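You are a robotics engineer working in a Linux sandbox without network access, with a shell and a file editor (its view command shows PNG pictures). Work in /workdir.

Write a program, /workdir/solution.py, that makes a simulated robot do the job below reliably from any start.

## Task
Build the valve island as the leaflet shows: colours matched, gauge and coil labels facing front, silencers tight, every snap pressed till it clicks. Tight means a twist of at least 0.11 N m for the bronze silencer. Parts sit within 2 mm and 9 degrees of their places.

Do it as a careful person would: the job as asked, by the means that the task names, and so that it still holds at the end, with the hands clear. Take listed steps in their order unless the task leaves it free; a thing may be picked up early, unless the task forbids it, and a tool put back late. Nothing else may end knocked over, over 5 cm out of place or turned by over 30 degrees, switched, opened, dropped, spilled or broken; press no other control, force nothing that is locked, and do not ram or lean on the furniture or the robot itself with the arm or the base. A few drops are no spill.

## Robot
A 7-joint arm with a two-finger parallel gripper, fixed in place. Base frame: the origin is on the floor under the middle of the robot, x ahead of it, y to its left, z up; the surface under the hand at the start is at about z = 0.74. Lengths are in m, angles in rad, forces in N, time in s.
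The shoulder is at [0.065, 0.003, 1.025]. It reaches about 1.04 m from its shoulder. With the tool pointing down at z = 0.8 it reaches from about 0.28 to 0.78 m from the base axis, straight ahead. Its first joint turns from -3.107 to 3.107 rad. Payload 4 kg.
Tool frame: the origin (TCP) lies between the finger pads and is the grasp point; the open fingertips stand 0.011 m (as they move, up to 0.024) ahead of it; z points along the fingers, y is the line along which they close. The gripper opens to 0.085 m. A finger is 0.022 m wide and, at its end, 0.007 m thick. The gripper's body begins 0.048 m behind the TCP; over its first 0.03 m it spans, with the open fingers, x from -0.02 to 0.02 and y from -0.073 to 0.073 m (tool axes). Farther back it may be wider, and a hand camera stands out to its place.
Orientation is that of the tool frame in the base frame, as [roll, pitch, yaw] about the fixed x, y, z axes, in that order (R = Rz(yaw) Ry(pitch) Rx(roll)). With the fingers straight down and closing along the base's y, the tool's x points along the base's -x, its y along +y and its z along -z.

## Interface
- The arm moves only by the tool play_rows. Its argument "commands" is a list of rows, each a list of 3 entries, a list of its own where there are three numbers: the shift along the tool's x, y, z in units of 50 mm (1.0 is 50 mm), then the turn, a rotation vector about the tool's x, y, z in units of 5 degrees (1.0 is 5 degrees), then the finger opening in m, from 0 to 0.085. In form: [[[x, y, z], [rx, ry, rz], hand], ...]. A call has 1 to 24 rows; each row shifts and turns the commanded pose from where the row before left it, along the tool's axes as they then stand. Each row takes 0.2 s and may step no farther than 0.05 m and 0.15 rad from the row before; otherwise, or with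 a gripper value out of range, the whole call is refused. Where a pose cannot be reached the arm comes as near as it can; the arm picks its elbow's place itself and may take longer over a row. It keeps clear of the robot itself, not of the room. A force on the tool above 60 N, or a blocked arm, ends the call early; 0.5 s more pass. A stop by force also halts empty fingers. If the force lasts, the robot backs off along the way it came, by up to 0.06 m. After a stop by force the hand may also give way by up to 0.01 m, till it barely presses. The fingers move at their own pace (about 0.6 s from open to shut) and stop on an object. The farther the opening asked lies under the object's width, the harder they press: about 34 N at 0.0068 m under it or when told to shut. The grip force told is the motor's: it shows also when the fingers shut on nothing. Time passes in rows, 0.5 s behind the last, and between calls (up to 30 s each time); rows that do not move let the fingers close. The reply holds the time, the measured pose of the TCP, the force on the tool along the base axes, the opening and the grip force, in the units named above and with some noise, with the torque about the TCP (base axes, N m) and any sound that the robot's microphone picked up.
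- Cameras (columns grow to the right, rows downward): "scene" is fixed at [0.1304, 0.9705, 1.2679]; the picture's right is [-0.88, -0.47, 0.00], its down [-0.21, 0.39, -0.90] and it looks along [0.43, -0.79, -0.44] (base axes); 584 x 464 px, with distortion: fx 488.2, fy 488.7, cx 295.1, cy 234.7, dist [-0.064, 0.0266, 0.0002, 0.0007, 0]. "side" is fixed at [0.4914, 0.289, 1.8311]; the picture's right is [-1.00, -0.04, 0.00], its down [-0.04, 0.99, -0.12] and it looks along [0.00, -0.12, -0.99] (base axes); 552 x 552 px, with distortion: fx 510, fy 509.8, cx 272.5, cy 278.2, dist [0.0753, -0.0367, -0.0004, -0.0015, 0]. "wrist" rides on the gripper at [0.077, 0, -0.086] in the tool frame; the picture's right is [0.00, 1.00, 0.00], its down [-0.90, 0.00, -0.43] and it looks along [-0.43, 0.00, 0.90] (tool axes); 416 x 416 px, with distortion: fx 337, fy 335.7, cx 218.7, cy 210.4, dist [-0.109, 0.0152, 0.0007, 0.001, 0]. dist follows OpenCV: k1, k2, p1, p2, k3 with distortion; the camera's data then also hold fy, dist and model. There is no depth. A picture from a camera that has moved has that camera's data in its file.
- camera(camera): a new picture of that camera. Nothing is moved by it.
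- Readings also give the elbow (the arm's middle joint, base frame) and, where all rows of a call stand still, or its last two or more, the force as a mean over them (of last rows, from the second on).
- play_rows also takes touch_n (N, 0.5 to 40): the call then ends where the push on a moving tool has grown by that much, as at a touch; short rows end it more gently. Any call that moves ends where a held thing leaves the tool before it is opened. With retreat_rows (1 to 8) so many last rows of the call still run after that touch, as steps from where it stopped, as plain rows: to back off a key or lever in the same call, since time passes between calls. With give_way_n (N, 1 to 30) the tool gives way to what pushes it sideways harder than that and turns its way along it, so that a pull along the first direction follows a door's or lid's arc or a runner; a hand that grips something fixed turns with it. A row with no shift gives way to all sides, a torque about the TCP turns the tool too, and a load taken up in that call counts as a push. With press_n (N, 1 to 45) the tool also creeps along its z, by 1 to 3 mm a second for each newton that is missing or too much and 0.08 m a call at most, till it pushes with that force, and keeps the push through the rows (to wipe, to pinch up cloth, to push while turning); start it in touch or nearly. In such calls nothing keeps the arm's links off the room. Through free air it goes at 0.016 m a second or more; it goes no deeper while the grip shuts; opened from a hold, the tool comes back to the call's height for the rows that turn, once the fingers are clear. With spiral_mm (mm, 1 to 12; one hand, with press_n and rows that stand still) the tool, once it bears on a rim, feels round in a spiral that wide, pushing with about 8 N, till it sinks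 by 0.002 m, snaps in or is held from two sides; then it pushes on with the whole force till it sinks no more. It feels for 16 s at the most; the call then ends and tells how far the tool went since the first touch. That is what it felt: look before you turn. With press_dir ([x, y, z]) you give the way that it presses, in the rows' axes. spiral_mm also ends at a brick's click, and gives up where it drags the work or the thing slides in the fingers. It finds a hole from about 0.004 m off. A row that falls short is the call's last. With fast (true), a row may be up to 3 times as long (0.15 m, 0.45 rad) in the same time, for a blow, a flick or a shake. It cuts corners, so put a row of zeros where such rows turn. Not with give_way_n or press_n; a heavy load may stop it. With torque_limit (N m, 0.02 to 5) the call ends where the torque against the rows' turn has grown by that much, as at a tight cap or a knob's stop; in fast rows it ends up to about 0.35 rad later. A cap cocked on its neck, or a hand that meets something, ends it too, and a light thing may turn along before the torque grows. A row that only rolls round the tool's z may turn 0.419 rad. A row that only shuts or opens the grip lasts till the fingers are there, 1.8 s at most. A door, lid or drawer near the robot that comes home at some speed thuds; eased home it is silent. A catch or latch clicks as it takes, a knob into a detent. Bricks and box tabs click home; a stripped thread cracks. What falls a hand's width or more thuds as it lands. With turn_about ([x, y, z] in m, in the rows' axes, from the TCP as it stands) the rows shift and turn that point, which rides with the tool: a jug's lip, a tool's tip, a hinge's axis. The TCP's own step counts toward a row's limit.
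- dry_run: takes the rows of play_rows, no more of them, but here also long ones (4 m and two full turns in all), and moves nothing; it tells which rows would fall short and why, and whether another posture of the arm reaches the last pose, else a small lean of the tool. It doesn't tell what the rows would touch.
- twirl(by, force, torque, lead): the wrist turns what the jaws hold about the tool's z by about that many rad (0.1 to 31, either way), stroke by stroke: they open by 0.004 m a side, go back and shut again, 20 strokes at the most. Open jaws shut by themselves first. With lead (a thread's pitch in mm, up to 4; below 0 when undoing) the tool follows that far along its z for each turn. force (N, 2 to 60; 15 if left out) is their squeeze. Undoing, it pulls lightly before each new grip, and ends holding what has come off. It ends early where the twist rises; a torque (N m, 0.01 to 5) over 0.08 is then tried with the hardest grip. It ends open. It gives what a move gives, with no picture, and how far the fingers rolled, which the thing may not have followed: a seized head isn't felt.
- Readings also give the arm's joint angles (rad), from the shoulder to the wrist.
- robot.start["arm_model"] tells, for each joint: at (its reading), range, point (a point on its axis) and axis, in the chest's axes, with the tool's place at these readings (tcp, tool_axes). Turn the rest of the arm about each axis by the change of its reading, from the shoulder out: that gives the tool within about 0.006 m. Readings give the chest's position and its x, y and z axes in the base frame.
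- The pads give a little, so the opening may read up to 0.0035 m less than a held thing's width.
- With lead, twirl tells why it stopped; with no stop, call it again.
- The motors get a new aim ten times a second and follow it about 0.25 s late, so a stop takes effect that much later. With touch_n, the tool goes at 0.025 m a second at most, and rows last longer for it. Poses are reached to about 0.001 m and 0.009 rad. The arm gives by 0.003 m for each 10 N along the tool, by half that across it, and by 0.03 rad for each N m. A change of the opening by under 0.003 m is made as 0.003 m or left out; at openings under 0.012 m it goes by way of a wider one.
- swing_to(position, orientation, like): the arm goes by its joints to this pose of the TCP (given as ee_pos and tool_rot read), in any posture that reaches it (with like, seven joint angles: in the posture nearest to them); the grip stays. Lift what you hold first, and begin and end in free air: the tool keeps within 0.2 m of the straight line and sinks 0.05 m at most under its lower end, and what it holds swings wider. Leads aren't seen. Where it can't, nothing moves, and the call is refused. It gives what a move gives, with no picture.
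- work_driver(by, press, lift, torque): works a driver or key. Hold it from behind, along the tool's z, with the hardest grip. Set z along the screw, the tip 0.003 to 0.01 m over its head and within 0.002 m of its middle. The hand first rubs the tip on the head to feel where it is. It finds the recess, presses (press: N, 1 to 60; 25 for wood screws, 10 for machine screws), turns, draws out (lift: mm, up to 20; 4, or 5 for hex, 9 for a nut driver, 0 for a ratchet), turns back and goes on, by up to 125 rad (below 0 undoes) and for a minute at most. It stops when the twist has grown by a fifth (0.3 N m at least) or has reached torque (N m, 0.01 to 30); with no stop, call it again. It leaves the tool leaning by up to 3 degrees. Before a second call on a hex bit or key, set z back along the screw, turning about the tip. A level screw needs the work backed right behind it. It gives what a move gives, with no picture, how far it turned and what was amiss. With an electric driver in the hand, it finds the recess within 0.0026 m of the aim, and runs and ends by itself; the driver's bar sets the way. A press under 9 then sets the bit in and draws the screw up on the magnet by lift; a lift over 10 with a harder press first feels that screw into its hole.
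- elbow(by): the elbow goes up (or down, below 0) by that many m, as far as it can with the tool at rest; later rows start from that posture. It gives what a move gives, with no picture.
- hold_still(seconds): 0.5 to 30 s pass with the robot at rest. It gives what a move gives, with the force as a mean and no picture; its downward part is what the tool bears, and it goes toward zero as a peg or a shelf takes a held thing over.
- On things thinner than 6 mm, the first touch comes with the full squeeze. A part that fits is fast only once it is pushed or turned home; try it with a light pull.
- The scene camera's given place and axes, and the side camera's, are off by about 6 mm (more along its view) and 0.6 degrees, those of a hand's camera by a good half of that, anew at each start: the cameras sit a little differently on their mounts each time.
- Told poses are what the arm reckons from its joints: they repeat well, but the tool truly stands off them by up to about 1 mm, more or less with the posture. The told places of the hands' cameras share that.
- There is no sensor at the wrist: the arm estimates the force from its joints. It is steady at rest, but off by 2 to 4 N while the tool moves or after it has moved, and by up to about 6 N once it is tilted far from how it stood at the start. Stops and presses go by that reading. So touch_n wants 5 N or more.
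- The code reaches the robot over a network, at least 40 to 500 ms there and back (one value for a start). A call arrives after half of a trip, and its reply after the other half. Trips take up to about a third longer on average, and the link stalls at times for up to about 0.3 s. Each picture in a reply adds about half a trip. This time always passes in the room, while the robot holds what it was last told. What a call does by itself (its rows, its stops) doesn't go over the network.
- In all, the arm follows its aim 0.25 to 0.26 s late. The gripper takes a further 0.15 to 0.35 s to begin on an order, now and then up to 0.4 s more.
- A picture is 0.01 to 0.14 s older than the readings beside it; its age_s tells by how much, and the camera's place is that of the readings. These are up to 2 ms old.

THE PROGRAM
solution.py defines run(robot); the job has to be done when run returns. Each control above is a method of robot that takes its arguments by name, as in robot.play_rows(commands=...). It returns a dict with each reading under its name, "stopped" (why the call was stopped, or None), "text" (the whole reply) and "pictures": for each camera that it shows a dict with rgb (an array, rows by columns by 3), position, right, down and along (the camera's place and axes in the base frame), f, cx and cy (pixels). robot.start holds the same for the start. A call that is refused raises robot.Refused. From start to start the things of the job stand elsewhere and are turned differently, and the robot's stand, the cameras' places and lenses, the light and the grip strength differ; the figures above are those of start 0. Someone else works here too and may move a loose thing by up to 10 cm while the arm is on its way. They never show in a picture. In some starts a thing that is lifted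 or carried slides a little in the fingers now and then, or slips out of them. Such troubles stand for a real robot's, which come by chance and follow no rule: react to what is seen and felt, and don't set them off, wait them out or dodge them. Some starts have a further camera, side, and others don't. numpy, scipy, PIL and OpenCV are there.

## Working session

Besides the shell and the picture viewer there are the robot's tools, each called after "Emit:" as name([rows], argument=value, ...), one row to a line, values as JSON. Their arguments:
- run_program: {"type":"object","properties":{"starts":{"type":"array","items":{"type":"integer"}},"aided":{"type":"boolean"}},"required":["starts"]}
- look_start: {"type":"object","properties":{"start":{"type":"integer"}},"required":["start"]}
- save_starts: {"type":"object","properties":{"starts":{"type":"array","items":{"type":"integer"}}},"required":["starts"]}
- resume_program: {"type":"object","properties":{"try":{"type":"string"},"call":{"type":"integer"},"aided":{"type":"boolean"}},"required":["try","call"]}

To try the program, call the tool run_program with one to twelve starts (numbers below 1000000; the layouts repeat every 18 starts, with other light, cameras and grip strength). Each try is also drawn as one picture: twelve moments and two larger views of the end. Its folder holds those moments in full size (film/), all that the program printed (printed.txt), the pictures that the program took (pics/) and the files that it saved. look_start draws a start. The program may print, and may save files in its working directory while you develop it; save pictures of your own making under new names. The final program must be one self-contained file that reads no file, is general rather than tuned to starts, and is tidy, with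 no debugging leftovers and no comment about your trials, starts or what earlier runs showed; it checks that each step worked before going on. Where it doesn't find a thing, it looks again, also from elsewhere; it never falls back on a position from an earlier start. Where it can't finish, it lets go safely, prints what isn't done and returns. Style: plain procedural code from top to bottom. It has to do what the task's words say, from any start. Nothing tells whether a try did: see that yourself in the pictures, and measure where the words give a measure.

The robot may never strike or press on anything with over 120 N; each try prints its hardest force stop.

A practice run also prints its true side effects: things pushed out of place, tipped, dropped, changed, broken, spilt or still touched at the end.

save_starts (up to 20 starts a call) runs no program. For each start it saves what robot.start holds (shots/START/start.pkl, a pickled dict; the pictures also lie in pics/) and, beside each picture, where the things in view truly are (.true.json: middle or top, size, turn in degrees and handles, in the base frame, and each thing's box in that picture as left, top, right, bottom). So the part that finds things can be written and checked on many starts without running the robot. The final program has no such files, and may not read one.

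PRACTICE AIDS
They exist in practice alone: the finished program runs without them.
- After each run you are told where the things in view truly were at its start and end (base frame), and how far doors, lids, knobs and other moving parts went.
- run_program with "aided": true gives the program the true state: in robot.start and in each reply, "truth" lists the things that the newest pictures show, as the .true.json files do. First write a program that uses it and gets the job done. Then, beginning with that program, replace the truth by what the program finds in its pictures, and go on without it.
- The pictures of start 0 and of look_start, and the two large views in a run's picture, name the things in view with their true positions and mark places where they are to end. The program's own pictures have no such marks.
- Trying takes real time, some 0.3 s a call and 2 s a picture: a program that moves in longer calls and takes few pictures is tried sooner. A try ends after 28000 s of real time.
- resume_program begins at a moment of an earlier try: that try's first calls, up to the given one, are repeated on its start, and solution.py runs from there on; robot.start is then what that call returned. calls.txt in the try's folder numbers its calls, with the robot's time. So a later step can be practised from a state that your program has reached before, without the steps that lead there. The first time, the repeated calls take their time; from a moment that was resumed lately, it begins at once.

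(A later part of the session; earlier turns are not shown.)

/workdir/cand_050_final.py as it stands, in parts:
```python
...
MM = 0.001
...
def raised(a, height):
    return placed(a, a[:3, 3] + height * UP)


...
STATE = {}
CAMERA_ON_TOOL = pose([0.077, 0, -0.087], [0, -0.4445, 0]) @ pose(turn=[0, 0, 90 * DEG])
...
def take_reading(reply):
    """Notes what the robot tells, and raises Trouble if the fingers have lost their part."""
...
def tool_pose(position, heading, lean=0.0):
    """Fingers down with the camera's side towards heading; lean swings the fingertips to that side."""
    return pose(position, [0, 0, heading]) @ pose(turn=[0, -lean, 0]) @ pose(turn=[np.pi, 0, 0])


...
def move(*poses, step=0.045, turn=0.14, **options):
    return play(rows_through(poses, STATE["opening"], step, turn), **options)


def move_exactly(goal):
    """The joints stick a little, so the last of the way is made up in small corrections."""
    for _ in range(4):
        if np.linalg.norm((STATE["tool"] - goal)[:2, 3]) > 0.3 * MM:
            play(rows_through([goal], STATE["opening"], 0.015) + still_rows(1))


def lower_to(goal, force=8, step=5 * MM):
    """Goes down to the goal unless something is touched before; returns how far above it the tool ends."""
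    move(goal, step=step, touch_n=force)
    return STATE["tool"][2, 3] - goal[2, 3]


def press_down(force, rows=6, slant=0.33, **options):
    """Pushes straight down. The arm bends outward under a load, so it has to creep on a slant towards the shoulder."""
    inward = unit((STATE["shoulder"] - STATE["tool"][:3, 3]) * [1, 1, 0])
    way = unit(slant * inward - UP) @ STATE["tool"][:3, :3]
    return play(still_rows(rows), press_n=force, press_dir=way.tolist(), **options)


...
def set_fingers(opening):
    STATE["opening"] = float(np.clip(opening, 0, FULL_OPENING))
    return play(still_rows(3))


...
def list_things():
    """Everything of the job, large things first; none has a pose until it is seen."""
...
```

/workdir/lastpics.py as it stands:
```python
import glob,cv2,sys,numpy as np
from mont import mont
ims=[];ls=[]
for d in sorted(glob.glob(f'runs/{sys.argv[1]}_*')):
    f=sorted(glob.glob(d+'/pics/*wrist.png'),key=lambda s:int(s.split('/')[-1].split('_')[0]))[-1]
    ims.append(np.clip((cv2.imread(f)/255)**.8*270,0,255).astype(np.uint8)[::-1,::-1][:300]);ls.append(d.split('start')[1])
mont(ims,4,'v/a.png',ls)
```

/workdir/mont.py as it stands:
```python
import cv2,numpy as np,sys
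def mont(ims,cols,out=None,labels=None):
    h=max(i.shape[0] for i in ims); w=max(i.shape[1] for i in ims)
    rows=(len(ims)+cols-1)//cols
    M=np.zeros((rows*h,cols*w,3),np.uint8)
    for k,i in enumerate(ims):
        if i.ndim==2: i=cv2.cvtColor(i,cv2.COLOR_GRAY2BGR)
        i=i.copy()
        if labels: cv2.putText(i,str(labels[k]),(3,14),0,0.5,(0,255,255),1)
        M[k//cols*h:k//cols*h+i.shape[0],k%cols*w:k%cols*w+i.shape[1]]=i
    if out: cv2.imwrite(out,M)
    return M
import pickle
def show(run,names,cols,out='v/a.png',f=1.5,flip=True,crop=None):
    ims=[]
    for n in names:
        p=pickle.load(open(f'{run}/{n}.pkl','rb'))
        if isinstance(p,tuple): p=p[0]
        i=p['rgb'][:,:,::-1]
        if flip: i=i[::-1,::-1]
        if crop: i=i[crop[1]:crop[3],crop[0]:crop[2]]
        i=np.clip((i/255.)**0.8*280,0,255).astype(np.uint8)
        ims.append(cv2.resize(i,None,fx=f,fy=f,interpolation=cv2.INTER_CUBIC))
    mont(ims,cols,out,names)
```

Emit:
run_program(starts=[60000,60001,60002,60003,60004,60005,60006,60007,60008,60009,60010,60011])

```text
start 60000: the program ran to its end; ended at 1168 s after 599 calls; force stops 0; side effects: none; picture: runs/050_start60000/film.png
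truly, at the start (base frame, m): black solenoid coil middle [0.4, 0.46, 0.754], turned -81.0 degrees; black solenoid coil middle [0.406, 0.323, 0.754], turned -87.0 degrees; black solenoid coil middle [0.48, -0.061, 0.754], turned -65.0 degrees; black solenoid coil middle [0.53, -0.206, 0.754], turned -94.0 degrees; red clamp valve middle [0.644, 0.487, 0.754], turned -88.0 degrees; red coil cap middle [0.717, 0.228, 0.747], turned -49.0 degrees; yellow clamp valve middle [0.604, 0.391, 0.769], turned -75.0 degrees; yellow coil cap middle [0.487, 0.26, 0.747], turned -123.0 degrees; green clamp valve middle [0.636, -0.084, 0.754], turned 142.0 degrees; green coil cap middle [0.72, -0.187, 0.747], turned 165.0 degrees; blue clamp valve middle [0.631, -0.16, 0.769], turned -102.0 degrees; blue coil cap middle [0.418, 0.051, 0.747], turned 101.0 degrees; black blanking plate middle [0.698, 0.07, 0.748], turned -87.0 degrees; bronze silencer middle [0.715, 0.38, 0.78], turned -90.0 degrees; bronze silencer middle [0.715, 0.32, 0.78], turned -90.0 degrees; pressure gauge middle [0.715, -0.08, 0.781], turned -90.0 degrees
truly, at the end (base frame, m): black solenoid coil middle [0.566, 0.149, 0.808], turned -90.0 degrees; black solenoid coil middle [0.566, 0.242, 0.808], turned -90.0 degrees; black solenoid coil middle [0.566, 0.195, 0.808], turned -90.0 degrees; black solenoid coil middle [0.566, 0.058, 0.808], turned -90.0 degrees; red clamp valve middle [0.585, 0.242, 0.8], turned -90.0 degrees; red coil cap middle [0.571, 0.242, 0.829], turned -33.0 degrees; yellow clamp valve middle [0.585, 0.196, 0.8], turned -90.0 degrees; yellow coil cap middle [0.571, 0.196, 0.829], turned -139.0 degrees; green clamp valve middle [0.585, 0.15, 0.8], turned -90.0 degrees; green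 coil cap middle [0.571, 0.15, 0.829], turned -164.0 degrees; blue clamp valve middle [0.585, 0.058, 0.8], turned -90.0 degrees; blue coil cap middle [0.571, 0.058, 0.829], turned 102.0 degrees; black blanking plate middle [0.585, 0.104, 0.779], turned -90.0 degrees; bronze silencer middle [0.563, 0.296, 0.787], turned -56.0 degrees; bronze silencer middle [0.609, 0.296, 0.787], turned -78.0 degrees; pressure gauge middle [0.607, 0.004, 0.787], turned -90.0 degrees
The valve island is built.

start 60001: the program ran to its end; ended at 1027 s after 533 calls; force stops 0; side effects: none; picture: runs/050_start60001/film.png
truly, at the start (base frame, m): black solenoid coil middle [0.438, 0.425, 0.754], turned -64.0 degrees; black solenoid coil middle [0.426, 0.24, 0.754], turned -87.0 degrees; black solenoid coil middle [0.475, -0.088, 0.754], turned -76.0 degrees; black solenoid coil middle [0.379, -0.162, 0.754], turned -83.0 degrees; red clamp valve middle [0.596, 0.397, 0.769], turned -113.0 degrees; red coil cap middle [0.689, 0.094, 0.747], turned 128.0 degrees; yellow clamp valve middle [0.587, 0.326, 0.769], turned -88.0 degrees; yellow coil cap middle [0.499, 0.086, 0.747], turned 57.0 degrees; green clamp valve middle [0.614, -0.133, 0.769], turned -75.0 degrees; green coil cap middle [0.67, 0.144, 0.747], turned -155.0 degrees; blue clamp valve middle [0.625, -0.204, 0.769], turned -111.0 degrees; blue coil cap middle [0.734, 0.184, 0.747], turned -59.0 degrees; black blanking plate middle [0.618, -0.304, 0.748], turned 24.0 degrees; bronze silencer middle [0.715, 0.33, 0.78], turned -90.0 degrees; bronze silencer middle [0.715, 0.27, 0.78], turned -90.0 degrees; pressure gauge middle [0.715, -0.13, 0.781], turned -90.0 degrees
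truly, at the end (base frame, m): black solenoid coil middle [0.566, 0.009, 0.808], turned -90.0 degrees; black solenoid coil middle [0.566, 0.193, 0.808], turned -90.0 degrees; black solenoid coil middle [0.566, 0.146, 0.808], turned -90.0 degrees; black solenoid coil middle [0.566, 0.1, 0.808], turned -90.0 degrees; red clamp valve middle [0.585, 0.192, 0.8], turned -91.0 degrees; red coil cap middle [0.571, 0.192, 0.829], turned 129.0 degrees; yellow clamp valve middle [0.585, 0.146, 0.8], turned -90.0 degrees; yellow coil cap middle [0.571, 0.146, 0.829], turned 58.0 degrees; green clamp valve middle [0.585, 0.1, 0.8], turned -90.0 degrees; green coil cap middle [0.571, 0.1, 0.829], turned -151.0 degrees; blue clamp valve middle [0.585, 0.008, 0.8], turned -90.0 degrees; blue coil cap middle [0.571, 0.008, 0.829], turned -74.0 degrees; black blanking plate middle [0.585, 0.054, 0.779], turned -90.0 degrees; bronze silencer middle [0.563, 0.246, 0.787], turned -53.0 degrees; bronze silencer middle [0.609, 0.246, 0.787], turned -82.0 degrees; pressure gauge middle [0.607, -0.046, 0.787], turned -90.0 degrees
The valve island is built.

start 60002: the program ran to its end; ended at 1070 s after 540 calls; force stops 0; side effects: none; picture: runs/050_start60002/film.png
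truly, at the start (base frame, m): black solenoid coil middle [0.5, 0.546, 0.754], turned -49.0 degrees; black solenoid coil middle [0.472, 0.435, 0.754], turned -55.0 degrees; black solenoid coil middle [0.495, 0.024, 0.754], turned -70.0 degrees; black solenoid coil middle [0.412, 0.022, 0.754], turned -100.0 degrees; red clamp valve middle [0.648, 0.567, 0.769], turned -99.0 degrees; red coil cap middle [0.46, 0.358, 0.747], turned 9.0 degrees; yellow clamp valve middle [0.599, 0.482, 0.769], turned -110.0 degrees; yellow coil cap middle [0.417, 0.214, 0.747], turned -92.0 degrees; green clamp valve middle [0.691, 0.15, 0.769], turned -53.0 degrees; green coil cap middle [0.378, 0.173, 0.747], turned 90.0 degrees; blue clamp valve middle [0.588, 0.013, 0.769], turned -80.0 degrees; blue coil cap middle [0.378, 0.092, 0.747], turned -92.0 degrees; black blanking plate middle [0.724, -0.115, 0.748], turned -174.0 degrees; bronze silencer middle [0.715, 0.48, 0.78], turned -90.0 degrees; bronze silencer middle [0.715, 0.42, 0.78], turned -90.0 degrees; pressure gauge middle [0.715, 0.02, 0.781], turned -90.0 degrees
truly, at the end (base frame, m): black solenoid coil middle [0.567, 0.296, 0.808], turned -90.0 degrees; black solenoid coil middle [0.566, 0.342, 0.808], turned -90.0 degrees; black solenoid coil middle [0.566, 0.25, 0.808], turned -90.0 degrees; black solenoid coil middle [0.566, 0.158, 0.808], turned -90.0 degrees; red clamp valve middle [0.585, 0.342, 0.8], turned -90.0 degrees; red coil cap middle [0.571, 0.342, 0.829], turned 8.0 degrees; yellow clamp valve middle [0.585, 0.296, 0.8], turned -90.0 degrees; yellow coil cap middle [0.571, 0.296, 0.829], turned -91.0 degrees; green clamp valve middle [0.585, 0.25, 0.8], turned -90.0 degrees; green coil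 cap middle [0.571, 0.25, 0.829], turned 91.0 degrees; blue clamp valve middle [0.585, 0.158, 0.8], turned -90.0 degrees; blue coil cap middle [0.571, 0.158, 0.829], turned -90.0 degrees; black blanking plate middle [0.585, 0.204, 0.779], turned -90.0 degrees; bronze silencer middle [0.563, 0.396, 0.787], turned -127.0 degrees; bronze silencer middle [0.609, 0.396, 0.787], turned -88.0 degrees; pressure gauge middle [0.607, 0.104, 0.787], turned -90.0 degrees
Red cap: the fingers did not shut on it.
The valve island is built.

start 60003: the program ran to its end; ended at 1143 s after 578 calls; force stops 0; side effects: none; picture: runs/050_start60003/film.png
truly, at the start (base frame, m): black solenoid coil middle [0.417, 0.407, 0.754], turned -114.0 degrees; black solenoid coil middle [0.488, 0.326, 0.754], turned -96.0 degrees; black solenoid coil middle [0.541, -0.088, 0.754], turned -88.0 degrees; black solenoid coil middle [0.483, -0.15, 0.754], turned -76.0 degrees; red clamp valve middle [0.59, 0.438, 0.769], turned -84.0 degrees; red coil cap middle [0.748, 0.209, 0.747], turned -34.0 degrees; yellow clamp valve middle [0.588, 0.386, 0.769], turned -80.0 degrees; yellow coil cap middle [0.35, 0.32, 0.747], turned 32.0 degrees; green clamp valve middle [0.617, -0.085, 0.769], turned -101.0 degrees; green coil cap middle [0.662, 0.286, 0.747], turned 120.0 degrees; blue clamp valve middle [0.592, -0.197, 0.769], turned -107.0 degrees; blue coil cap middle [0.46, 0.146, 0.747], turned -71.0 degrees; black blanking plate middle [0.338, -0.01, 0.748], turned -162.0 degrees; bronze silencer middle [0.715, 0.38, 0.78], turned -90.0 degrees; bronze silencer middle [0.715, 0.32, 0.78], turned -90.0 degrees; pressure gauge middle [0.715, -0.08, 0.781],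 turned -90.0 degrees
truly, at the end (base frame, m): black solenoid coil middle [0.566, 0.196, 0.808], turned -90.0 degrees; black solenoid coil middle [0.566, 0.242, 0.808], turned -90.0 degrees; black solenoid coil middle [0.566, 0.15, 0.808], turned -90.0 degrees; black solenoid coil middle [0.566, 0.058, 0.808], turned -91.0 degrees; red clamp valve middle [0.585, 0.242, 0.8], turned -90.0 degrees; red coil cap middle [0.571, 0.242, 0.829], turned -27.0 degrees; yellow clamp valve middle [0.585, 0.196, 0.8], turned -90.0 degrees; yellow coil cap middle [0.571, 0.196, 0.829], turned 3.0 degrees; green clamp valve middle [0.585, 0.15, 0.8], turned -91.0 degrees; green coil cap middle [0.571, 0.15, 0.829], turned 106.0 degrees; blue clamp valve middle [0.585, 0.058, 0.8], turned -90.0 degrees; blue coil cap middle [0.571, 0.058, 0.829], turned -85.0 degrees; black blanking plate middle [0.585, 0.104, 0.779], turned -90.0 degrees; bronze silencer middle [0.563, 0.296, 0.787], turned -54.0 degrees; bronze silencer middle [0.609, 0.296, 0.787], turned -89.0 degrees; pressure gauge middle [0.607, 0.004, 0.787], turned -90.0 degrees
Blue valve: it slipped out of the fingers.
Coil on the green valve: it slipped out of the fingers.
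Coil on the green valve: the fingers met something on the way down.
The valve island is built.

start 60004: the program ran to its end; ended at 1101 s after 535 calls; force stops 0; side effects: none; picture: runs/050_start60004/film.png
truly, at the start (base frame, m): black solenoid coil middle [0.495, 0.391, 0.754], turned -93.0 degrees; black solenoid coil middle [0.391, 0.315, 0.754], turned -117.0 degrees; black solenoid coil middle [0.539, -0.015, 0.754], turned -98.0 degrees; black solenoid coil middle [0.618, -0.148, 0.754], turned -88.0 degrees; red clamp valve middle [0.66, 0.532, 0.769], turned -77.0 degrees; red coil cap middle [0.444, 0.42, 0.747], turned 0.0 degrees; yellow clamp valve middle [0.618, 0.422, 0.754], turned 120.0 degrees; yellow coil cap middle [0.419, 0.031, 0.747], turned -48.0 degrees; green clamp valve middle [0.619, -0.024, 0.769], turned -92.0 degrees; green coil cap middle [0.385, 0.263, 0.747], turned 70.0 degrees; blue clamp valve middle [0.702, -0.123, 0.769], turned -69.0 degrees; blue coil cap middle [0.379, 0.077, 0.747], turned -1.0 degrees; black blanking plate middle [0.501, -0.158, 0.748], turned -177.0 degrees; bronze silencer middle [0.715, 0.43, 0.78], turned -90.0 degrees; bronze silencer middle [0.715, 0.37, 0.78], turned -90.0 degrees; pressure gauge middle [0.715, -0.03, 0.781], turned -90.0 degrees
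truly, at the end (base frame, m): black solenoid coil middle [0.566, 0.292, 0.808], turned -90.0 degrees; black solenoid coil middle [0.566, 0.246, 0.808], turned -90.0 degrees; black solenoid coil middle [0.566, 0.2, 0.808], turned -90.0 degrees; black solenoid coil middle [0.566, 0.108, 0.808], turned -90.0 degrees; red clamp valve middle [0.585, 0.292, 0.8], turned -90.0 degrees; red coil cap middle [0.571, 0.292, 0.829], turned -13.0 degrees; yellow clamp valve middle [0.585, 0.246, 0.8], turned -90.0 degrees; yellow coil cap middle [0.571, 0.246, 0.829], turned -18.0 degrees; green clamp valve middle [0.585, 0.2, 0.8], turned -90.0 degrees; green coil cap middle [0.571, 0.2, 0.829], turned 41.0 degrees; blue clamp valve middle [0.585, 0.108, 0.8], turned -90.0 degrees; blue coil cap middle [0.571, 0.108, 0.829], turned -2.0 degrees; black blanking plate middle [0.585, 0.154, 0.779], turned -90.0 degrees; bronze silencer middle [0.563, 0.346, 0.787], turned -69.0 degrees; bronze silencer middle [0.609, 0.346, 0.787], turned -88.0 degrees; pressure gauge middle [0.607, 0.054, 0.787], turned -90.0 degrees
The valve island is built.

start 60005: the program ran to its end; ended at 1398 s after 639 calls; force stops 0; side effects: none; picture: runs/050_start60005/film.png
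truly, at the start (base frame, m): black solenoid coil middle [0.511, 0.552, 0.754], turned -110.0 degrees; black solenoid coil middle [0.41, 0.417, 0.754], turned -102.0 degrees; black solenoid coil middle [0.54, -0.022, 0.754], turned -109.0 degrees; black solenoid coil middle [0.539, -0.146, 0.754], turned -99.0 degrees; red clamp valve middle [0.616, 0.505, 0.769], turned -91.0 degrees; red coil cap middle [0.482, 0.438, 0.747], turned 153.0 degrees; yellow clamp valve middle [0.622, 0.415, 0.769], turned -115.0 degrees; yellow coil cap middle [0.67, 0.139, 0.747], turned 98.0 degrees; green clamp valve middle [0.634, -0.036, 0.769], turned -71.0 degrees; green coil cap middle [0.49, -0.094, 0.747], turned -41.0 degrees; blue clamp valve middle [0.636, -0.124, 0.754], turned 33.0 degrees; blue coil cap middle [0.378, 0.124, 0.747], turned 96.0 degrees; black blanking plate middle [0.759, -0.199, 0.748], turned 113.0 degrees; bronze silencer middle [0.715, 0.43, 0.78], turned -90.0 degrees; bronze silencer middle [0.715, 0.37, 0.78], turned -90.0 degrees; pressure gauge middle [0.715, -0.03, 0.781], turned -90.0 degrees
truly, at the end (base frame, m): black solenoid coil middle [0.566, 0.2, 0.808], turned -90.0 degrees; black solenoid coil middle [0.566, 0.292, 0.808], turned -90.0 degrees; black solenoid coil middle [0.566, 0.246, 0.808], turned -90.0 degrees; black solenoid coil middle [0.566, 0.108, 0.808], turned -90.0 degrees; red clamp valve middle [0.585, 0.292, 0.8], turned -90.0 degrees; red coil cap middle [0.571, 0.292, 0.829], turned 137.0 degrees; yellow clamp valve middle [0.585, 0.246, 0.8], turned -90.0 degrees; yellow coil cap middle [0.571, 0.246, 0.829], turned 110.0 degrees; green clamp valve middle [0.585, 0.2, 0.8], turned -90.0 degrees; green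 coil cap middle [0.571, 0.2, 0.829], turned -10.0 degrees; blue clamp valve middle [0.585, 0.108, 0.8], turned -90.0 degrees; blue coil cap middle [0.571, 0.108, 0.829], turned 93.0 degrees; black blanking plate middle [0.585, 0.154, 0.779], turned -90.0 degrees; bronze silencer middle [0.563, 0.346, 0.787], turned -63.0 degrees; bronze silencer middle [0.609, 0.346, 0.787], turned -83.0 degrees; pressure gauge middle [0.607, 0.054, 0.787], turned -90.0 degrees
Coil on the yellow valve: it slipped out of the fingers.
Coil on the green valve: it slipped out of the fingers.
Coil on the green valve: it slipped out of the fingers.
The valve island is built.

start 60006: the program ran to its end; ended at 1176 s after 547 calls; force stops 0; side effects: none; picture: runs/050_start60006/film.png
truly, at the start (base frame, m): black solenoid coil middle [0.476, 0.412, 0.754], turned -81.0 degrees; black solenoid coil middle [0.533, 0.442, 0.754], turned -75.0 degrees; black solenoid coil middle [0.442, -0.011, 0.754], turned -60.0 degrees; black solenoid coil middle [0.581, -0.081, 0.754], turned -64.0 degrees; red clamp valve middle [0.724, 0.516, 0.754], turned -145.0 degrees; red coil cap middle [0.485, 0.094, 0.747], turned -31.0 degrees; yellow clamp valve middle [0.646, 0.432, 0.769], turned -85.0 degrees; yellow coil cap middle [0.623, 0.486, 0.747], turned -53.0 degrees; green clamp valve middle [0.675, -0.041, 0.769], turned -90.0 degrees; green coil cap middle [0.45, 0.251, 0.747], turned -154.0 degrees; blue clamp valve middle [0.698, -0.136, 0.754], turned -156.0 degrees; blue coil cap middle [0.516, 0.247, 0.747], turned 54.0 degrees; black blanking plate middle [0.411, 0.177, 0.748], turned 141.0 degrees; bronze silencer middle [0.765, 0.43, 0.78],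 turned -90.0 degrees; bronze silencer middle [0.765, 0.37, 0.78], turned -90.0 degrees; pressure gauge middle [0.765, -0.03, 0.781], turned -90.0 degrees
truly, at the end (base frame, m): black solenoid coil middle [0.616, 0.246, 0.808], turned -91.0 degrees; black solenoid coil middle [0.617, 0.292, 0.808], turned -90.0 degrees; black solenoid coil middle [0.616, 0.2, 0.808], turned -90.0 degrees; black solenoid coil middle [0.616, 0.108, 0.808], turned -90.0 degrees; red clamp valve middle [0.635, 0.292, 0.8], turned -89.0 degrees; red coil cap middle [0.621, 0.292, 0.829], turned -17.0 degrees; yellow clamp valve middle [0.635, 0.246, 0.8], turned -90.0 degrees; yellow coil cap middle [0.621, 0.246, 0.829], turned -93.0 degrees; green clamp valve middle [0.635, 0.2, 0.8], turned -90.0 degrees; green coil cap middle [0.621, 0.2, 0.829], turned -170.0 degrees; blue clamp valve middle [0.635, 0.108, 0.8], turned -90.0 degrees; blue coil cap middle [0.621, 0.108, 0.829], turned 39.0 degrees; black blanking plate middle [0.635, 0.154, 0.779], turned -90.0 degrees; bronze silencer middle [0.613, 0.346, 0.787], turned -174.0 degrees; bronze silencer middle [0.659, 0.346, 0.787], turned -85.0 degrees; pressure gauge middle [0.657, 0.054, 0.787], turned -91.0 degrees
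The valve island is built.

start 60007: the program ran to its end; ended at 1215 s after 606 calls; force stops 0; side effects: none; picture: runs/050_start60007/film.png
truly, at the start (base frame, m): black solenoid coil middle [0.578, 0.43, 0.754], turned -91.0 degrees; black solenoid coil middle [0.417, 0.333, 0.754], turned -113.0 degrees; black solenoid coil middle [0.445, -0.129, 0.754], turned -69.0 degrees; black solenoid coil middle [0.509, -0.246, 0.754], turned -116.0 degrees; red clamp valve middle [0.665, 0.44, 0.769], turned -68.0 degrees; red coil cap middle [0.473, 0.009, 0.747], turned 36.0 degrees; yellow clamp valve middle [0.632, 0.323, 0.769], turned -110.0 degrees; yellow coil cap middle [0.396, 0.148, 0.747], turned 165.0 degrees; green clamp valve middle [0.617, -0.138, 0.769], turned -68.0 degrees; green coil cap middle [0.47, -0.037, 0.747], turned -41.0 degrees; blue clamp valve middle [0.714, -0.232, 0.769], turned -92.0 degrees; blue coil cap middle [0.368, 0.224, 0.747], turned 52.0 degrees; black blanking plate middle [0.706, 0.144, 0.748], turned 19.0 degrees; bronze silencer middle [0.715, 0.33, 0.78], turned -90.0 degrees; bronze silencer middle [0.715, 0.27, 0.78], turned -90.0 degrees; pressure gauge middle [0.715, -0.13, 0.781], turned -90.0 degrees
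truly, at the end (base frame, m): black solenoid coil middle [0.566, 0.146, 0.808], turned -90.0 degrees; black solenoid coil middle [0.566, 0.192, 0.808], turned -90.0 degrees; black solenoid coil middle [0.566, 0.1, 0.808], turned -90.0 degrees; black solenoid coil middle [0.566, 0.008, 0.808], turned -90.0 degrees; red clamp valve middle [0.585, 0.192, 0.8], turned -90.0 degrees; red coil cap middle [0.571, 0.192, 0.829], turned 52.0 degrees; yellow clamp valve middle [0.585, 0.146, 0.8], turned -90.0 degrees; yellow coil cap middle [0.571, 0.146, 0.829], turned 153.0 degrees; green clamp valve middle [0.585, 0.1, 0.8], turned -90.0 degrees; green coil cap middle [0.571, 0.1, 0.829], turned -25.0 degrees; blue clamp valve middle [0.585, 0.008, 0.8], turned -90.0 degrees; blue coil cap middle [0.571, 0.008, 0.829], turned -33.0 degrees; black blanking plate middle [0.585, 0.054, 0.779], turned -90.0 degrees; bronze silencer middle [0.563, 0.246, 0.787], turned -39.0 degrees; bronze silencer middle [0.609, 0.246, 0.787], turned -85.0 degrees; pressure gauge middle [0.607, -0.046, 0.787], turned -90.0 degrees
Blue cap: it had shifted in the fingers.
The valve island is built.

start 60008: the program ran to its end; ended at 1046 s after 539 calls; force stops 0; side effects: none; picture: runs/050_start60008/film.png
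truly, at the start (base frame, m): black solenoid coil middle [0.478, 0.148, 0.754], turned -54.0 degrees; black solenoid coil middle [0.601, 0.213, 0.754], turned -108.0 degrees; black solenoid coil middle [0.521, -0.294, 0.754], turned -90.0 degrees; black solenoid coil middle [0.535, -0.376, 0.754], turned -114.0 degrees; red clamp valve middle [0.792, 0.255, 0.769], turned -123.0 degrees; red coil cap middle [0.756, -0.029, 0.747], turned 60.0 degrees; yellow clamp valve middle [0.678, 0.166, 0.769], turned -130.0 degrees; yellow coil cap middle [0.537, 0.29, 0.747], turned -174.0 degrees; green clamp valve middle [0.66, -0.278, 0.769], turned -82.0 degrees; green coil cap middle [0.371, -0.25, 0.747], turned -78.0 degrees; blue clamp valve middle [0.708, -0.395, 0.754], turned 5.0 degrees; blue coil cap middle [0.483, -0.019, 0.747], turned -142.0 degrees; black blanking plate middle [0.546, -0.112, 0.748], turned -119.0 degrees; bronze silencer middle [0.765, 0.18, 0.78], turned -90.0 degrees; bronze silencer middle [0.765, 0.12, 0.78], turned -90.0 degrees; pressure gauge middle [0.765, -0.28, 0.781], turned -90.0 degrees
truly, at the end (base frame, m): black solenoid coil middle [0.616, -0.004, 0.808], turned -90.0 degrees; black solenoid coil middle [0.616, 0.042, 0.808], turned -90.0 degrees; black solenoid coil middle [0.616, -0.05, 0.808], turned -90.0 degrees; black solenoid coil middle [0.616, -0.142, 0.808], turned -90.0 degrees; red clamp valve middle [0.635, 0.042, 0.8], turned -90.0 degrees; red coil cap middle [0.621, 0.042, 0.829], turned 61.0 degrees; yellow clamp valve middle [0.635, -0.004, 0.8], turned -90.0 degrees; yellow coil cap middle [0.621, -0.004, 0.829], turned 156.0 degrees; green clamp valve middle [0.635, -0.05, 0.8], turned -90.0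 degrees; green coil cap middle [0.621, -0.05, 0.829], turned -47.0 degrees; blue clamp valve middle [0.635, -0.142, 0.8], turned -90.0 degrees; blue coil cap middle [0.621, -0.142, 0.829], turned -161.0 degrees; black blanking plate middle [0.635, -0.096, 0.779], turned -90.0 degrees; bronze silencer middle [0.613, 0.096, 0.787], turned -115.0 degrees; bronze silencer middle [0.659, 0.096, 0.787], turned -77.0 degrees; pressure gauge middle [0.657, -0.196, 0.787], turned -90.0 degrees
Red valve: it slipped out of the fingers.
The valve island is built.

start 60009: the program ran to its end; ended at 1117 s after 535 calls; force stops 0; side effects: none; picture: runs/050_start60009/film.png
truly, at the start (base frame, m): black solenoid coil middle [0.481, 0.277, 0.754], turned 51.0 degrees; black solenoid coil middle [0.435, 0.191, 0.754], turned -58.0 degrees; black solenoid coil middle [0.538, -0.049, 0.754], turned -60.0 degrees; black solenoid coil middle [0.45, -0.189, 0.754], turned -122.0 degrees; red clamp valve middle [0.74, 0.358, 0.769], turned -98.0 degrees; red coil cap middle [0.525, -0.294, 0.747], turned -29.0 degrees; yellow clamp valve middle [0.671, 0.286, 0.769], turned -99.0 degrees; yellow coil cap middle [0.526, 0.226, 0.747], turned -162.0 degrees; green clamp valve middle [0.674, -0.162, 0.754], turned -49.0 degrees; green coil cap middle [0.554, -0.103, 0.747], turned 85.0 degrees; blue clamp valve middle [0.666, -0.285, 0.769], turned -103.0 degrees; blue coil cap middle [0.378, 0.049, 0.747], turned 133.0 degrees; black blanking plate middle [0.62, -0.412, 0.748], turned -119.0 degrees; bronze silencer middle [0.765, 0.28, 0.78], turned -90.0 degrees; bronze silencer middle [0.765, 0.22, 0.78], turned -90.0 degrees; pressure gauge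 middle [0.765, -0.18, 0.781], turned -90.0 degrees
truly, at the end (base frame, m): black solenoid coil middle [0.616, 0.05, 0.808], turned -90.0 degrees; black solenoid coil middle [0.616, 0.142, 0.808], turned -90.0 degrees; black solenoid coil middle [0.616, 0.096, 0.808], turned -90.0 degrees; black solenoid coil middle [0.616, -0.042, 0.808], turned -90.0 degrees; red clamp valve middle [0.635, 0.142, 0.8], turned -90.0 degrees; red coil cap middle [0.621, 0.142, 0.829], turned 12.0 degrees; yellow clamp valve middle [0.635, 0.096, 0.8], turned -90.0 degrees; yellow coil cap middle [0.621, 0.096, 0.829], turned -175.0 degrees; green clamp valve middle [0.635, 0.05, 0.8], turned -90.0 degrees; green coil cap middle [0.621, 0.05, 0.829], turned 102.0 degrees; blue clamp valve middle [0.635, -0.042, 0.8], turned -90.0 degrees; blue coil cap middle [0.621, -0.042, 0.829], turned 120.0 degrees; black blanking plate middle [0.635, 0.004, 0.779], turned -90.0 degrees; bronze silencer middle [0.613, 0.196, 0.787], turned -127.0 degrees; bronze silencer middle [0.659, 0.196, 0.787], turned -90.0 degrees; pressure gauge middle [0.657, -0.096, 0.787], turned -90.0 degrees
The valve island is built.

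start 60010: the program ran to its end; ended at 1204 s after 615 calls; force stops 0; side effects: none; picture: runs/050_start60010/film.png
truly, at the start (base frame, m): black solenoid coil middle [0.451, 0.523, 0.754], turned 2.0 degrees; black solenoid coil middle [0.382, 0.35, 0.754], turned -121.0 degrees; black solenoid coil middle [0.409, -0.005, 0.754], turned -99.0 degrees; black solenoid coil middle [0.531, -0.057, 0.754], turned -122.0 degrees; red clamp valve middle [0.72, 0.527, 0.769], turned -85.0 degrees; red coil cap middle [0.409, 0.476, 0.747], turned 143.0 degrees; yellow clamp valve middle [0.6, 0.439, 0.769], turned -96.0 degrees; yellow coil cap middle [0.642, 0.578, 0.747], turned 101.0 degrees; green clamp valve middle [0.612, -0.027, 0.754], turned 101.0 degrees; green coil cap middle [0.488, 0.191, 0.747], turned -129.0 degrees; blue clamp valve middle [0.613, -0.129, 0.754], turned 7.0 degrees; blue coil cap middle [0.398, 0.301, 0.747], turned -119.0 degrees; black blanking plate middle [0.3, -0.053, 0.748], turned -131.0 degrees; bronze silencer middle [0.715, 0.43, 0.78], turned -90.0 degrees; bronze silencer middle [0.715, 0.37, 0.78], turned -90.0 degrees; pressure gauge middle [0.715, -0.03, 0.781], turned -90.0 degrees
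truly, at the end (base frame, m): black solenoid coil middle [0.566, 0.108, 0.808], turned -93.0 degrees; black solenoid coil middle [0.567, 0.292, 0.808], turned -90.0 degrees; black solenoid coil middle [0.566, 0.246, 0.808], turned -90.0 degrees; black solenoid coil middle [0.566, 0.2, 0.808], turned -90.0 degrees; red clamp valve middle [0.585, 0.292, 0.8], turned -90.0 degrees; red coil cap middle [0.571, 0.292, 0.829], turned 126.0 degrees; yellow clamp valve middle [0.585, 0.246, 0.8], turned -90.0 degrees; yellow coil cap middle [0.571, 0.246, 0.829], turned 131.0 degrees; green clamp valve middle [0.585, 0.2, 0.8], turned -90.0 degrees; green coil cap middle [0.571, 0.2, 0.829], turned -143.0 degrees; blue clamp valve middle [0.585, 0.108, 0.8], turned -90.0 degrees; blue coil cap middle [0.571, 0.108, 0.829], turned -151.0 degrees; black blanking plate middle [0.585, 0.154, 0.779], turned -90.0 degrees; bronze silencer middle [0.563, 0.346, 0.787], turned -66.0 degrees; bronze silencer middle [0.609, 0.346, 0.787], turned -88.0 degrees; pressure gauge middle [0.607, 0.054, 0.787], turned -90.0 degrees
Blue valve: it slipped out of the fingers.
Green valve: it may have come loose.
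Green cap: it may have come loose.
The valve island is built.

start 60011: the program ran to its end; ended at 1265 s after 647 calls; force stops 0; side effects: none; picture: runs/050_start60011/film.png
truly, at the start (base frame, m): black solenoid coil middle [0.439, 0.492, 0.754], turned -117.0 degrees; black solenoid coil middle [0.387, 0.381, 0.754], turned -97.0 degrees; black solenoid coil middle [0.488, -0.054, 0.754], turned -123.0 degrees; black solenoid coil middle [0.487, 0.004, 0.754], turned -165.0 degrees; red clamp valve middle [0.597, 0.536, 0.769], turned -99.0 degrees; red coil cap middle [0.673, 0.178, 0.747], turned 159.0 degrees; yellow clamp valve middle [0.631, 0.458, 0.754], turned 73.0 degrees; yellow coil cap middle [0.667, 0.276, 0.747], turned 107.0 degrees; green clamp valve middle [0.633, -0.029, 0.769], turned -90.0 degrees; green coil cap middle [0.308, 0.306, 0.747], turned 66.0 degrees; blue clamp valve middle [0.641, -0.11, 0.769], turned -120.0 degrees; blue coil cap middle [0.382, 0.208, 0.747], turned 39.0 degrees; black blanking plate middle [0.657, 0.061, 0.748], turned -167.0 degrees; bronze silencer middle [0.715, 0.43, 0.78], turned -90.0 degrees; bronze silencer middle [0.715, 0.37, 0.78], turned -90.0 degrees; pressure gauge middle [0.715, -0.03, 0.781], turned -90.0 degrees
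truly, at the end (base frame, m): black solenoid coil middle [0.566, 0.108, 0.808], turned -90.0 degrees; black solenoid coil middle [0.566, 0.292, 0.808], turned -90.0 degrees; black solenoid coil middle [0.566, 0.2, 0.808], turned -90.0 degrees; black solenoid coil middle [0.566, 0.246, 0.808], turned -90.0 degrees; red clamp valve middle [0.585, 0.292, 0.8], turned -90.0 degrees; red coil cap middle [0.571, 0.292, 0.829], turned 178.0 degrees; yellow clamp valve middle [0.585, 0.246, 0.8], turned -89.0 degrees; yellow coil cap middle [0.571, 0.246, 0.829], turned 109.0 degrees; green clamp valve middle [0.585, 0.2, 0.8], turned -90.0 degrees; green coil cap middle [0.571, 0.2, 0.829], turned 36.0 degrees; blue clamp valve middle [0.585, 0.108, 0.8], turned -90.0 degrees; blue coil cap middle [0.571, 0.108, 0.829], turned 106.0 degrees; black blanking plate middle [0.585, 0.154, 0.779], turned -90.0 degrees; bronze silencer middle [0.563, 0.346, 0.787], turned -56.0 degrees; bronze silencer middle [0.609, 0.346, 0.787], turned -86.0 degrees; pressure gauge middle [0.607, 0.054, 0.787], turned -90.0 degrees
Yellow valve: the fingers met something on the way down.
Blue cap: it slipped out of the fingers.
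The valve island is built.
```

```bash
cd /workdir && python lastpics.py 050; cat pulltest.py | head -50
```

```text
"""Builds the valve island of the leaflet, guided by the hand camera and by touch.

The hand camera surveys the bench, and models of the parts are fitted to the edges and colours in its pictures.
Then, in the leaflet's order, each part is taken, turned upright if need be, fed into its seat and pushed until it
clicks or screwed until it is tight. Each seat is checked in a picture before the next part is fetched.

Poses are 4 x 4 matrices in the base frame. Shapes are written in mm, all else is in m.
A part's own frame has x to the right, y to the back and z up, as the part sits on the rail.
"""
from itertools import product

import cv2
import numpy as np
from scipy.spatial.transform import Rotation

MM = 0.001
DEG = np.pi / 180
UP = np.array([0.0, 0.0, 1.0])


# ---------------------------------------------------------------- poses

def pose(shift=(0, 0, 0), turn=(0, 0, 0)):
    """A pose from a shift and a rotation vector."""
    result = np.eye(4)
    result[:3, :3] = cv2.Rodrigues(np.array(turn, float))[0]
    result[:3, 3] = shift
    return result


def inverse(a):
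    result = np.eye(4)
    result[:3, :3] = a[:3, :3].T
    result[:3, 3] = -a[:3, :3].T @ a[:3, 3]
    return result


def carry_points(a, points):
    return np.asarray(points, float) @ a[:3, :3].T + a[:3, 3]


def turn_of(a):
    return Rotation.from_matrix(a[:3, :3]).as_rotvec()


def placed(a, position):
    """The pose with its turn kept, at another position."""
    result = a.copy()
    result[:3, 3] = position
    return result
```

View /workdir/v/a.png

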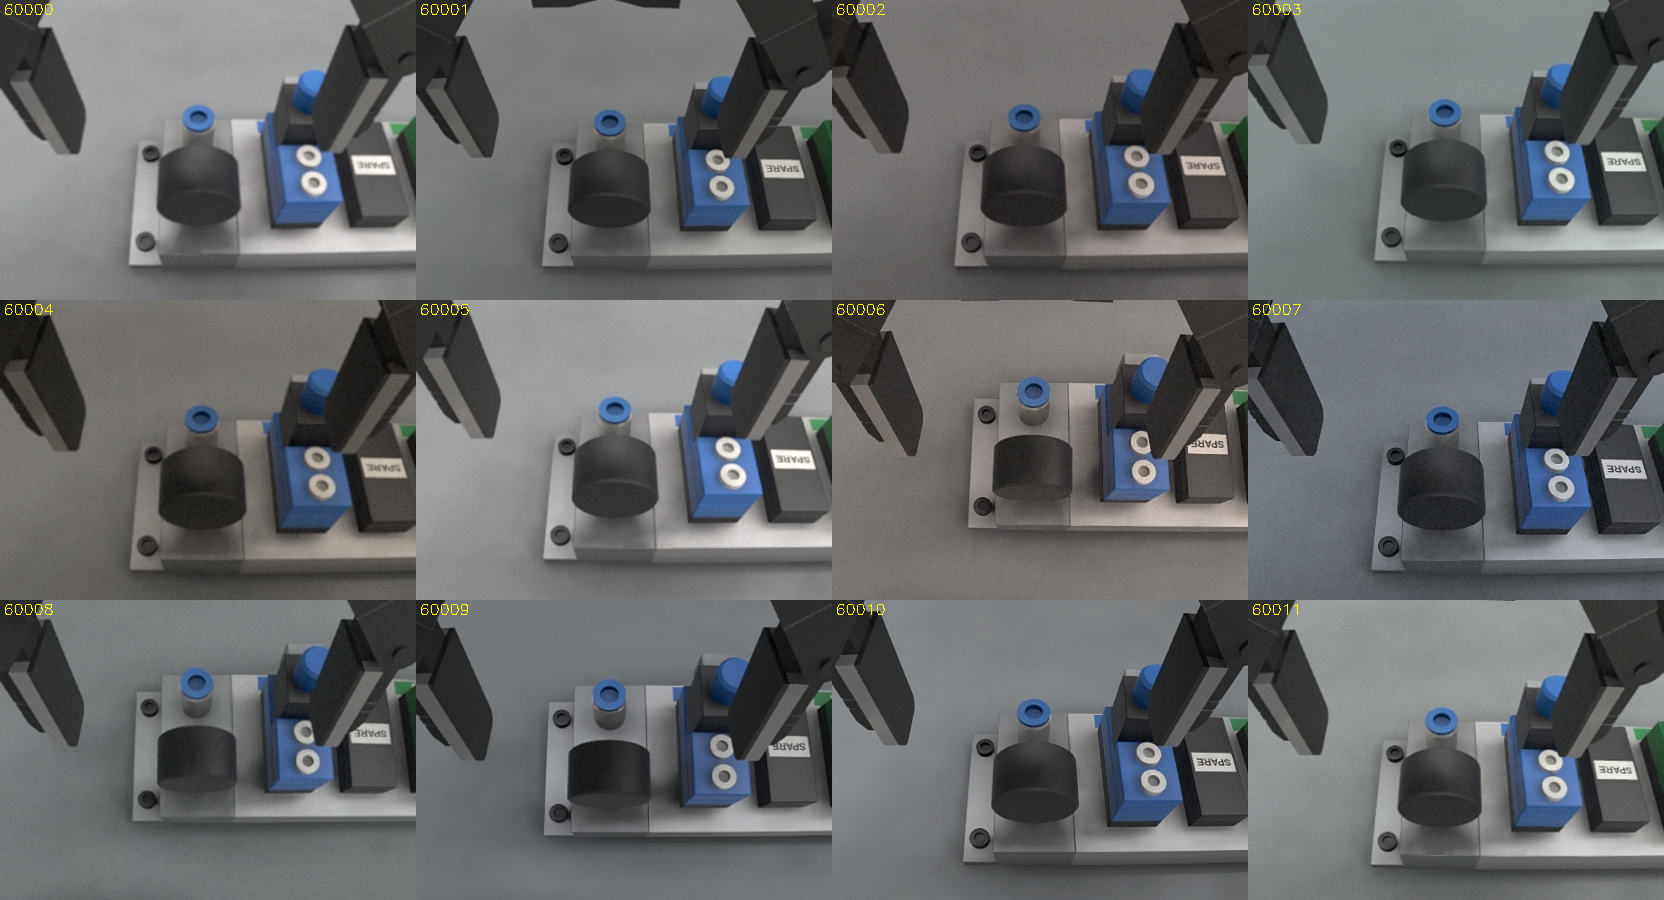

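```bash
cd /workdir && awk '/^def run\(robot\)/{n++} n==2' pulltest.py; tail -2 runs/050_start60010/calls.txt; awk '{d=$2-p; if(d>12) print $0, d; p=$2}' runs/050_start60010/calls.txt
```

```text
def run(robot):
    STATE.update(robot=robot, opening=0.04, camera=CAMERA_ON_TOOL, bench=0.74, edge=0, things=list_things(), held=None, clicks=0, pops=0, pictures=0)
    take_reading(robot.start)
    tool = tool_pose([0.6008, 0.108, 0.812], 0)
    move(raised(tool, 0.10))
    def truth(tag):
        r = robot.camera(camera="wrist")
        print(tag, [t for t in r.get("truth", []) if t["name"] in ("blue clamp valve",)])
    truth("before")
    print("down", lower_to(tool))
    print(set_fingers(0.018).get("heard"))
    before = STATE["tool"]
    r = move(raised(before, 10 * MM), step=2 * MM, touch_n=8)
    print("pull: rose mm", (STATE["tool"] - before)[2, 3] / MM, r["ft_force"], r["width"], r["stopped"], r.get("heard"))
    truth("pulled")
614 1202.6 s camera
615 1204.0 s play_rows
35 71.0 s play_rows 15.6
474 822.6 s twirl 61.7
475 874.4 s twirl 51.8
517 999.4 s twirl 61.5
518 1051.0 s twirl 51.6
```

```bash
cd /workdir && cp cand_050_final.py solution.py && cat >> solution.py <<'E'


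def run(robot):
    STATE.update(robot=robot, opening=0.03, camera=CAMERA_ON_TOOL, bench=0.74, edge=0, things=list_things(), held=None, clicks=0, pops=0, pictures=0)
    take_reading(robot.start)
    move(raised(STATE["tool"], 0.03))
    for name, y in (("green", 0.2), ("blue", 0.108), ("yellow", 0.246), ("red", 0.292)):
        tool = tool_pose([0.571, y, 0.849], 0)
        STATE["opening"] = 0.03
        move(raised(tool, 0.08)); move_exactly(raised(tool, 0.03))
        left = lower_to(tool)
        set_fingers(0.007)
        before = STATE["tool"]
        r = move(raised(before, 10 * MM), step=2 * MM, touch_n=8)
        print(name, "left", round(left / MM, 1), "rose mm", round((STATE["tool"] - before)[2, 3] / MM, 1), r["ft_force"], r["width"], str(r["stopped"])[:60], r.get("heard"))
        press_down(2, 3, slant=0) if False else None
        set_fingers(0.03)
        move(raised(STATE["tool"], 0.06), step=0.01)
E
```

```text
(no output)
```

Emit:
resume_program(try="050_start60010", call=615)

```text
start 60010: the program ran to its end; ended at 1258 s after 32 calls; force stops 0; side effects: none; picture: runs/051_start60010/film.png
truly, at the start (base frame, m): black solenoid coil middle [0.451, 0.523, 0.754], turned 2.0 degrees; black solenoid coil middle [0.382, 0.35, 0.754], turned -121.0 degrees; black solenoid coil middle [0.409, -0.005, 0.754], turned -99.0 degrees; black solenoid coil middle [0.531, -0.057, 0.754], turned -122.0 degrees; red clamp valve middle [0.72, 0.527, 0.769], turned -85.0 degrees; red coil cap middle [0.409, 0.476, 0.747], turned 143.0 degrees; yellow clamp valve middle [0.6, 0.439, 0.769], turned -96.0 degrees; yellow coil cap middle [0.642, 0.578, 0.747], turned 101.0 degrees; green clamp valve middle [0.612, -0.027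, 0.754], turned 101.0 degrees; green coil cap middle [0.488, 0.191, 0.747], turned -129.0 degrees; blue clamp valve middle [0.613, -0.129, 0.754], turned 7.0 degrees; blue coil cap middle [0.398, 0.301, 0.747], turned -119.0 degrees; black blanking plate middle [0.3, -0.053, 0.748], turned -131.0 degrees; bronze silencer middle [0.715, 0.43, 0.78], turned -90.0 degrees; bronze silencer middle [0.715, 0.37, 0.78], turned -90.0 degrees; pressure gauge middle [0.715, -0.03, 0.781], turned -90.0 degrees
truly, at the end (base frame, m): black solenoid coil middle [0.566, 0.108, 0.808], turned -93.0 degrees; black solenoid coil middle [0.567, 0.292, 0.808], turned -90.0 degrees; black solenoid coil middle [0.566, 0.246, 0.808], turned -90.0 degrees; black solenoid coil middle [0.566, 0.2, 0.808], turned -90.0 degrees; red clamp valve middle [0.585, 0.292, 0.8], turned -90.0 degrees; red coil cap middle [0.571, 0.292, 0.829], turned 126.0 degrees; yellow clamp valve middle [0.585, 0.246, 0.8], turned -90.0 degrees; yellow coil cap middle [0.571, 0.246, 0.829], turned 131.0 degrees; green clamp valve middle [0.585, 0.2, 0.8], turned -90.0 degrees; green coil cap middle [0.571, 0.2, 0.829], turned -143.0 degrees; blue clamp valve middle [0.585, 0.108, 0.8], turned -90.0 degrees; blue coil cap middle [0.571, 0.108, 0.829], turned -151.0 degrees; black blanking plate middle [0.585, 0.154, 0.779], turned -90.0 degrees; bronze silencer middle [0.563, 0.346, 0.787], turned -66.0 degrees; bronze silencer middle [0.609, 0.346, 0.787], turned -88.0 degrees; pressure gauge middle [0.607, 0.054, 0.787], turned -90.0 degrees
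green left 0.4 rose mm 0.0 [0.2, 0.6, 0.1] 0.0168 stopped in row 4: the force on the tool changed by as much a None
blue left -0.4 rose mm 0.0 [-1.8, -1.1, 1.1] 0.0168 stopped in row 4: the force on the tool changed by as much a None
yellow left -0.2 rose mm 0.0 [-0.9, 1.0, 3.1] 0.0168 stopped in row 4: the force on the tool changed by as much a None
red left 0.0 rose mm 0.0 [-0.9, -0.3, 2.2] 0.0168 stopped in row 4: the force on the tool changed by as much a None
```

```bash
cd /workdir && cp cand_050_final.py solution.py && md5sum solution.py
```

```text
5f64f47b56ef80c8721b8c4aadd92d20  solution.py
```

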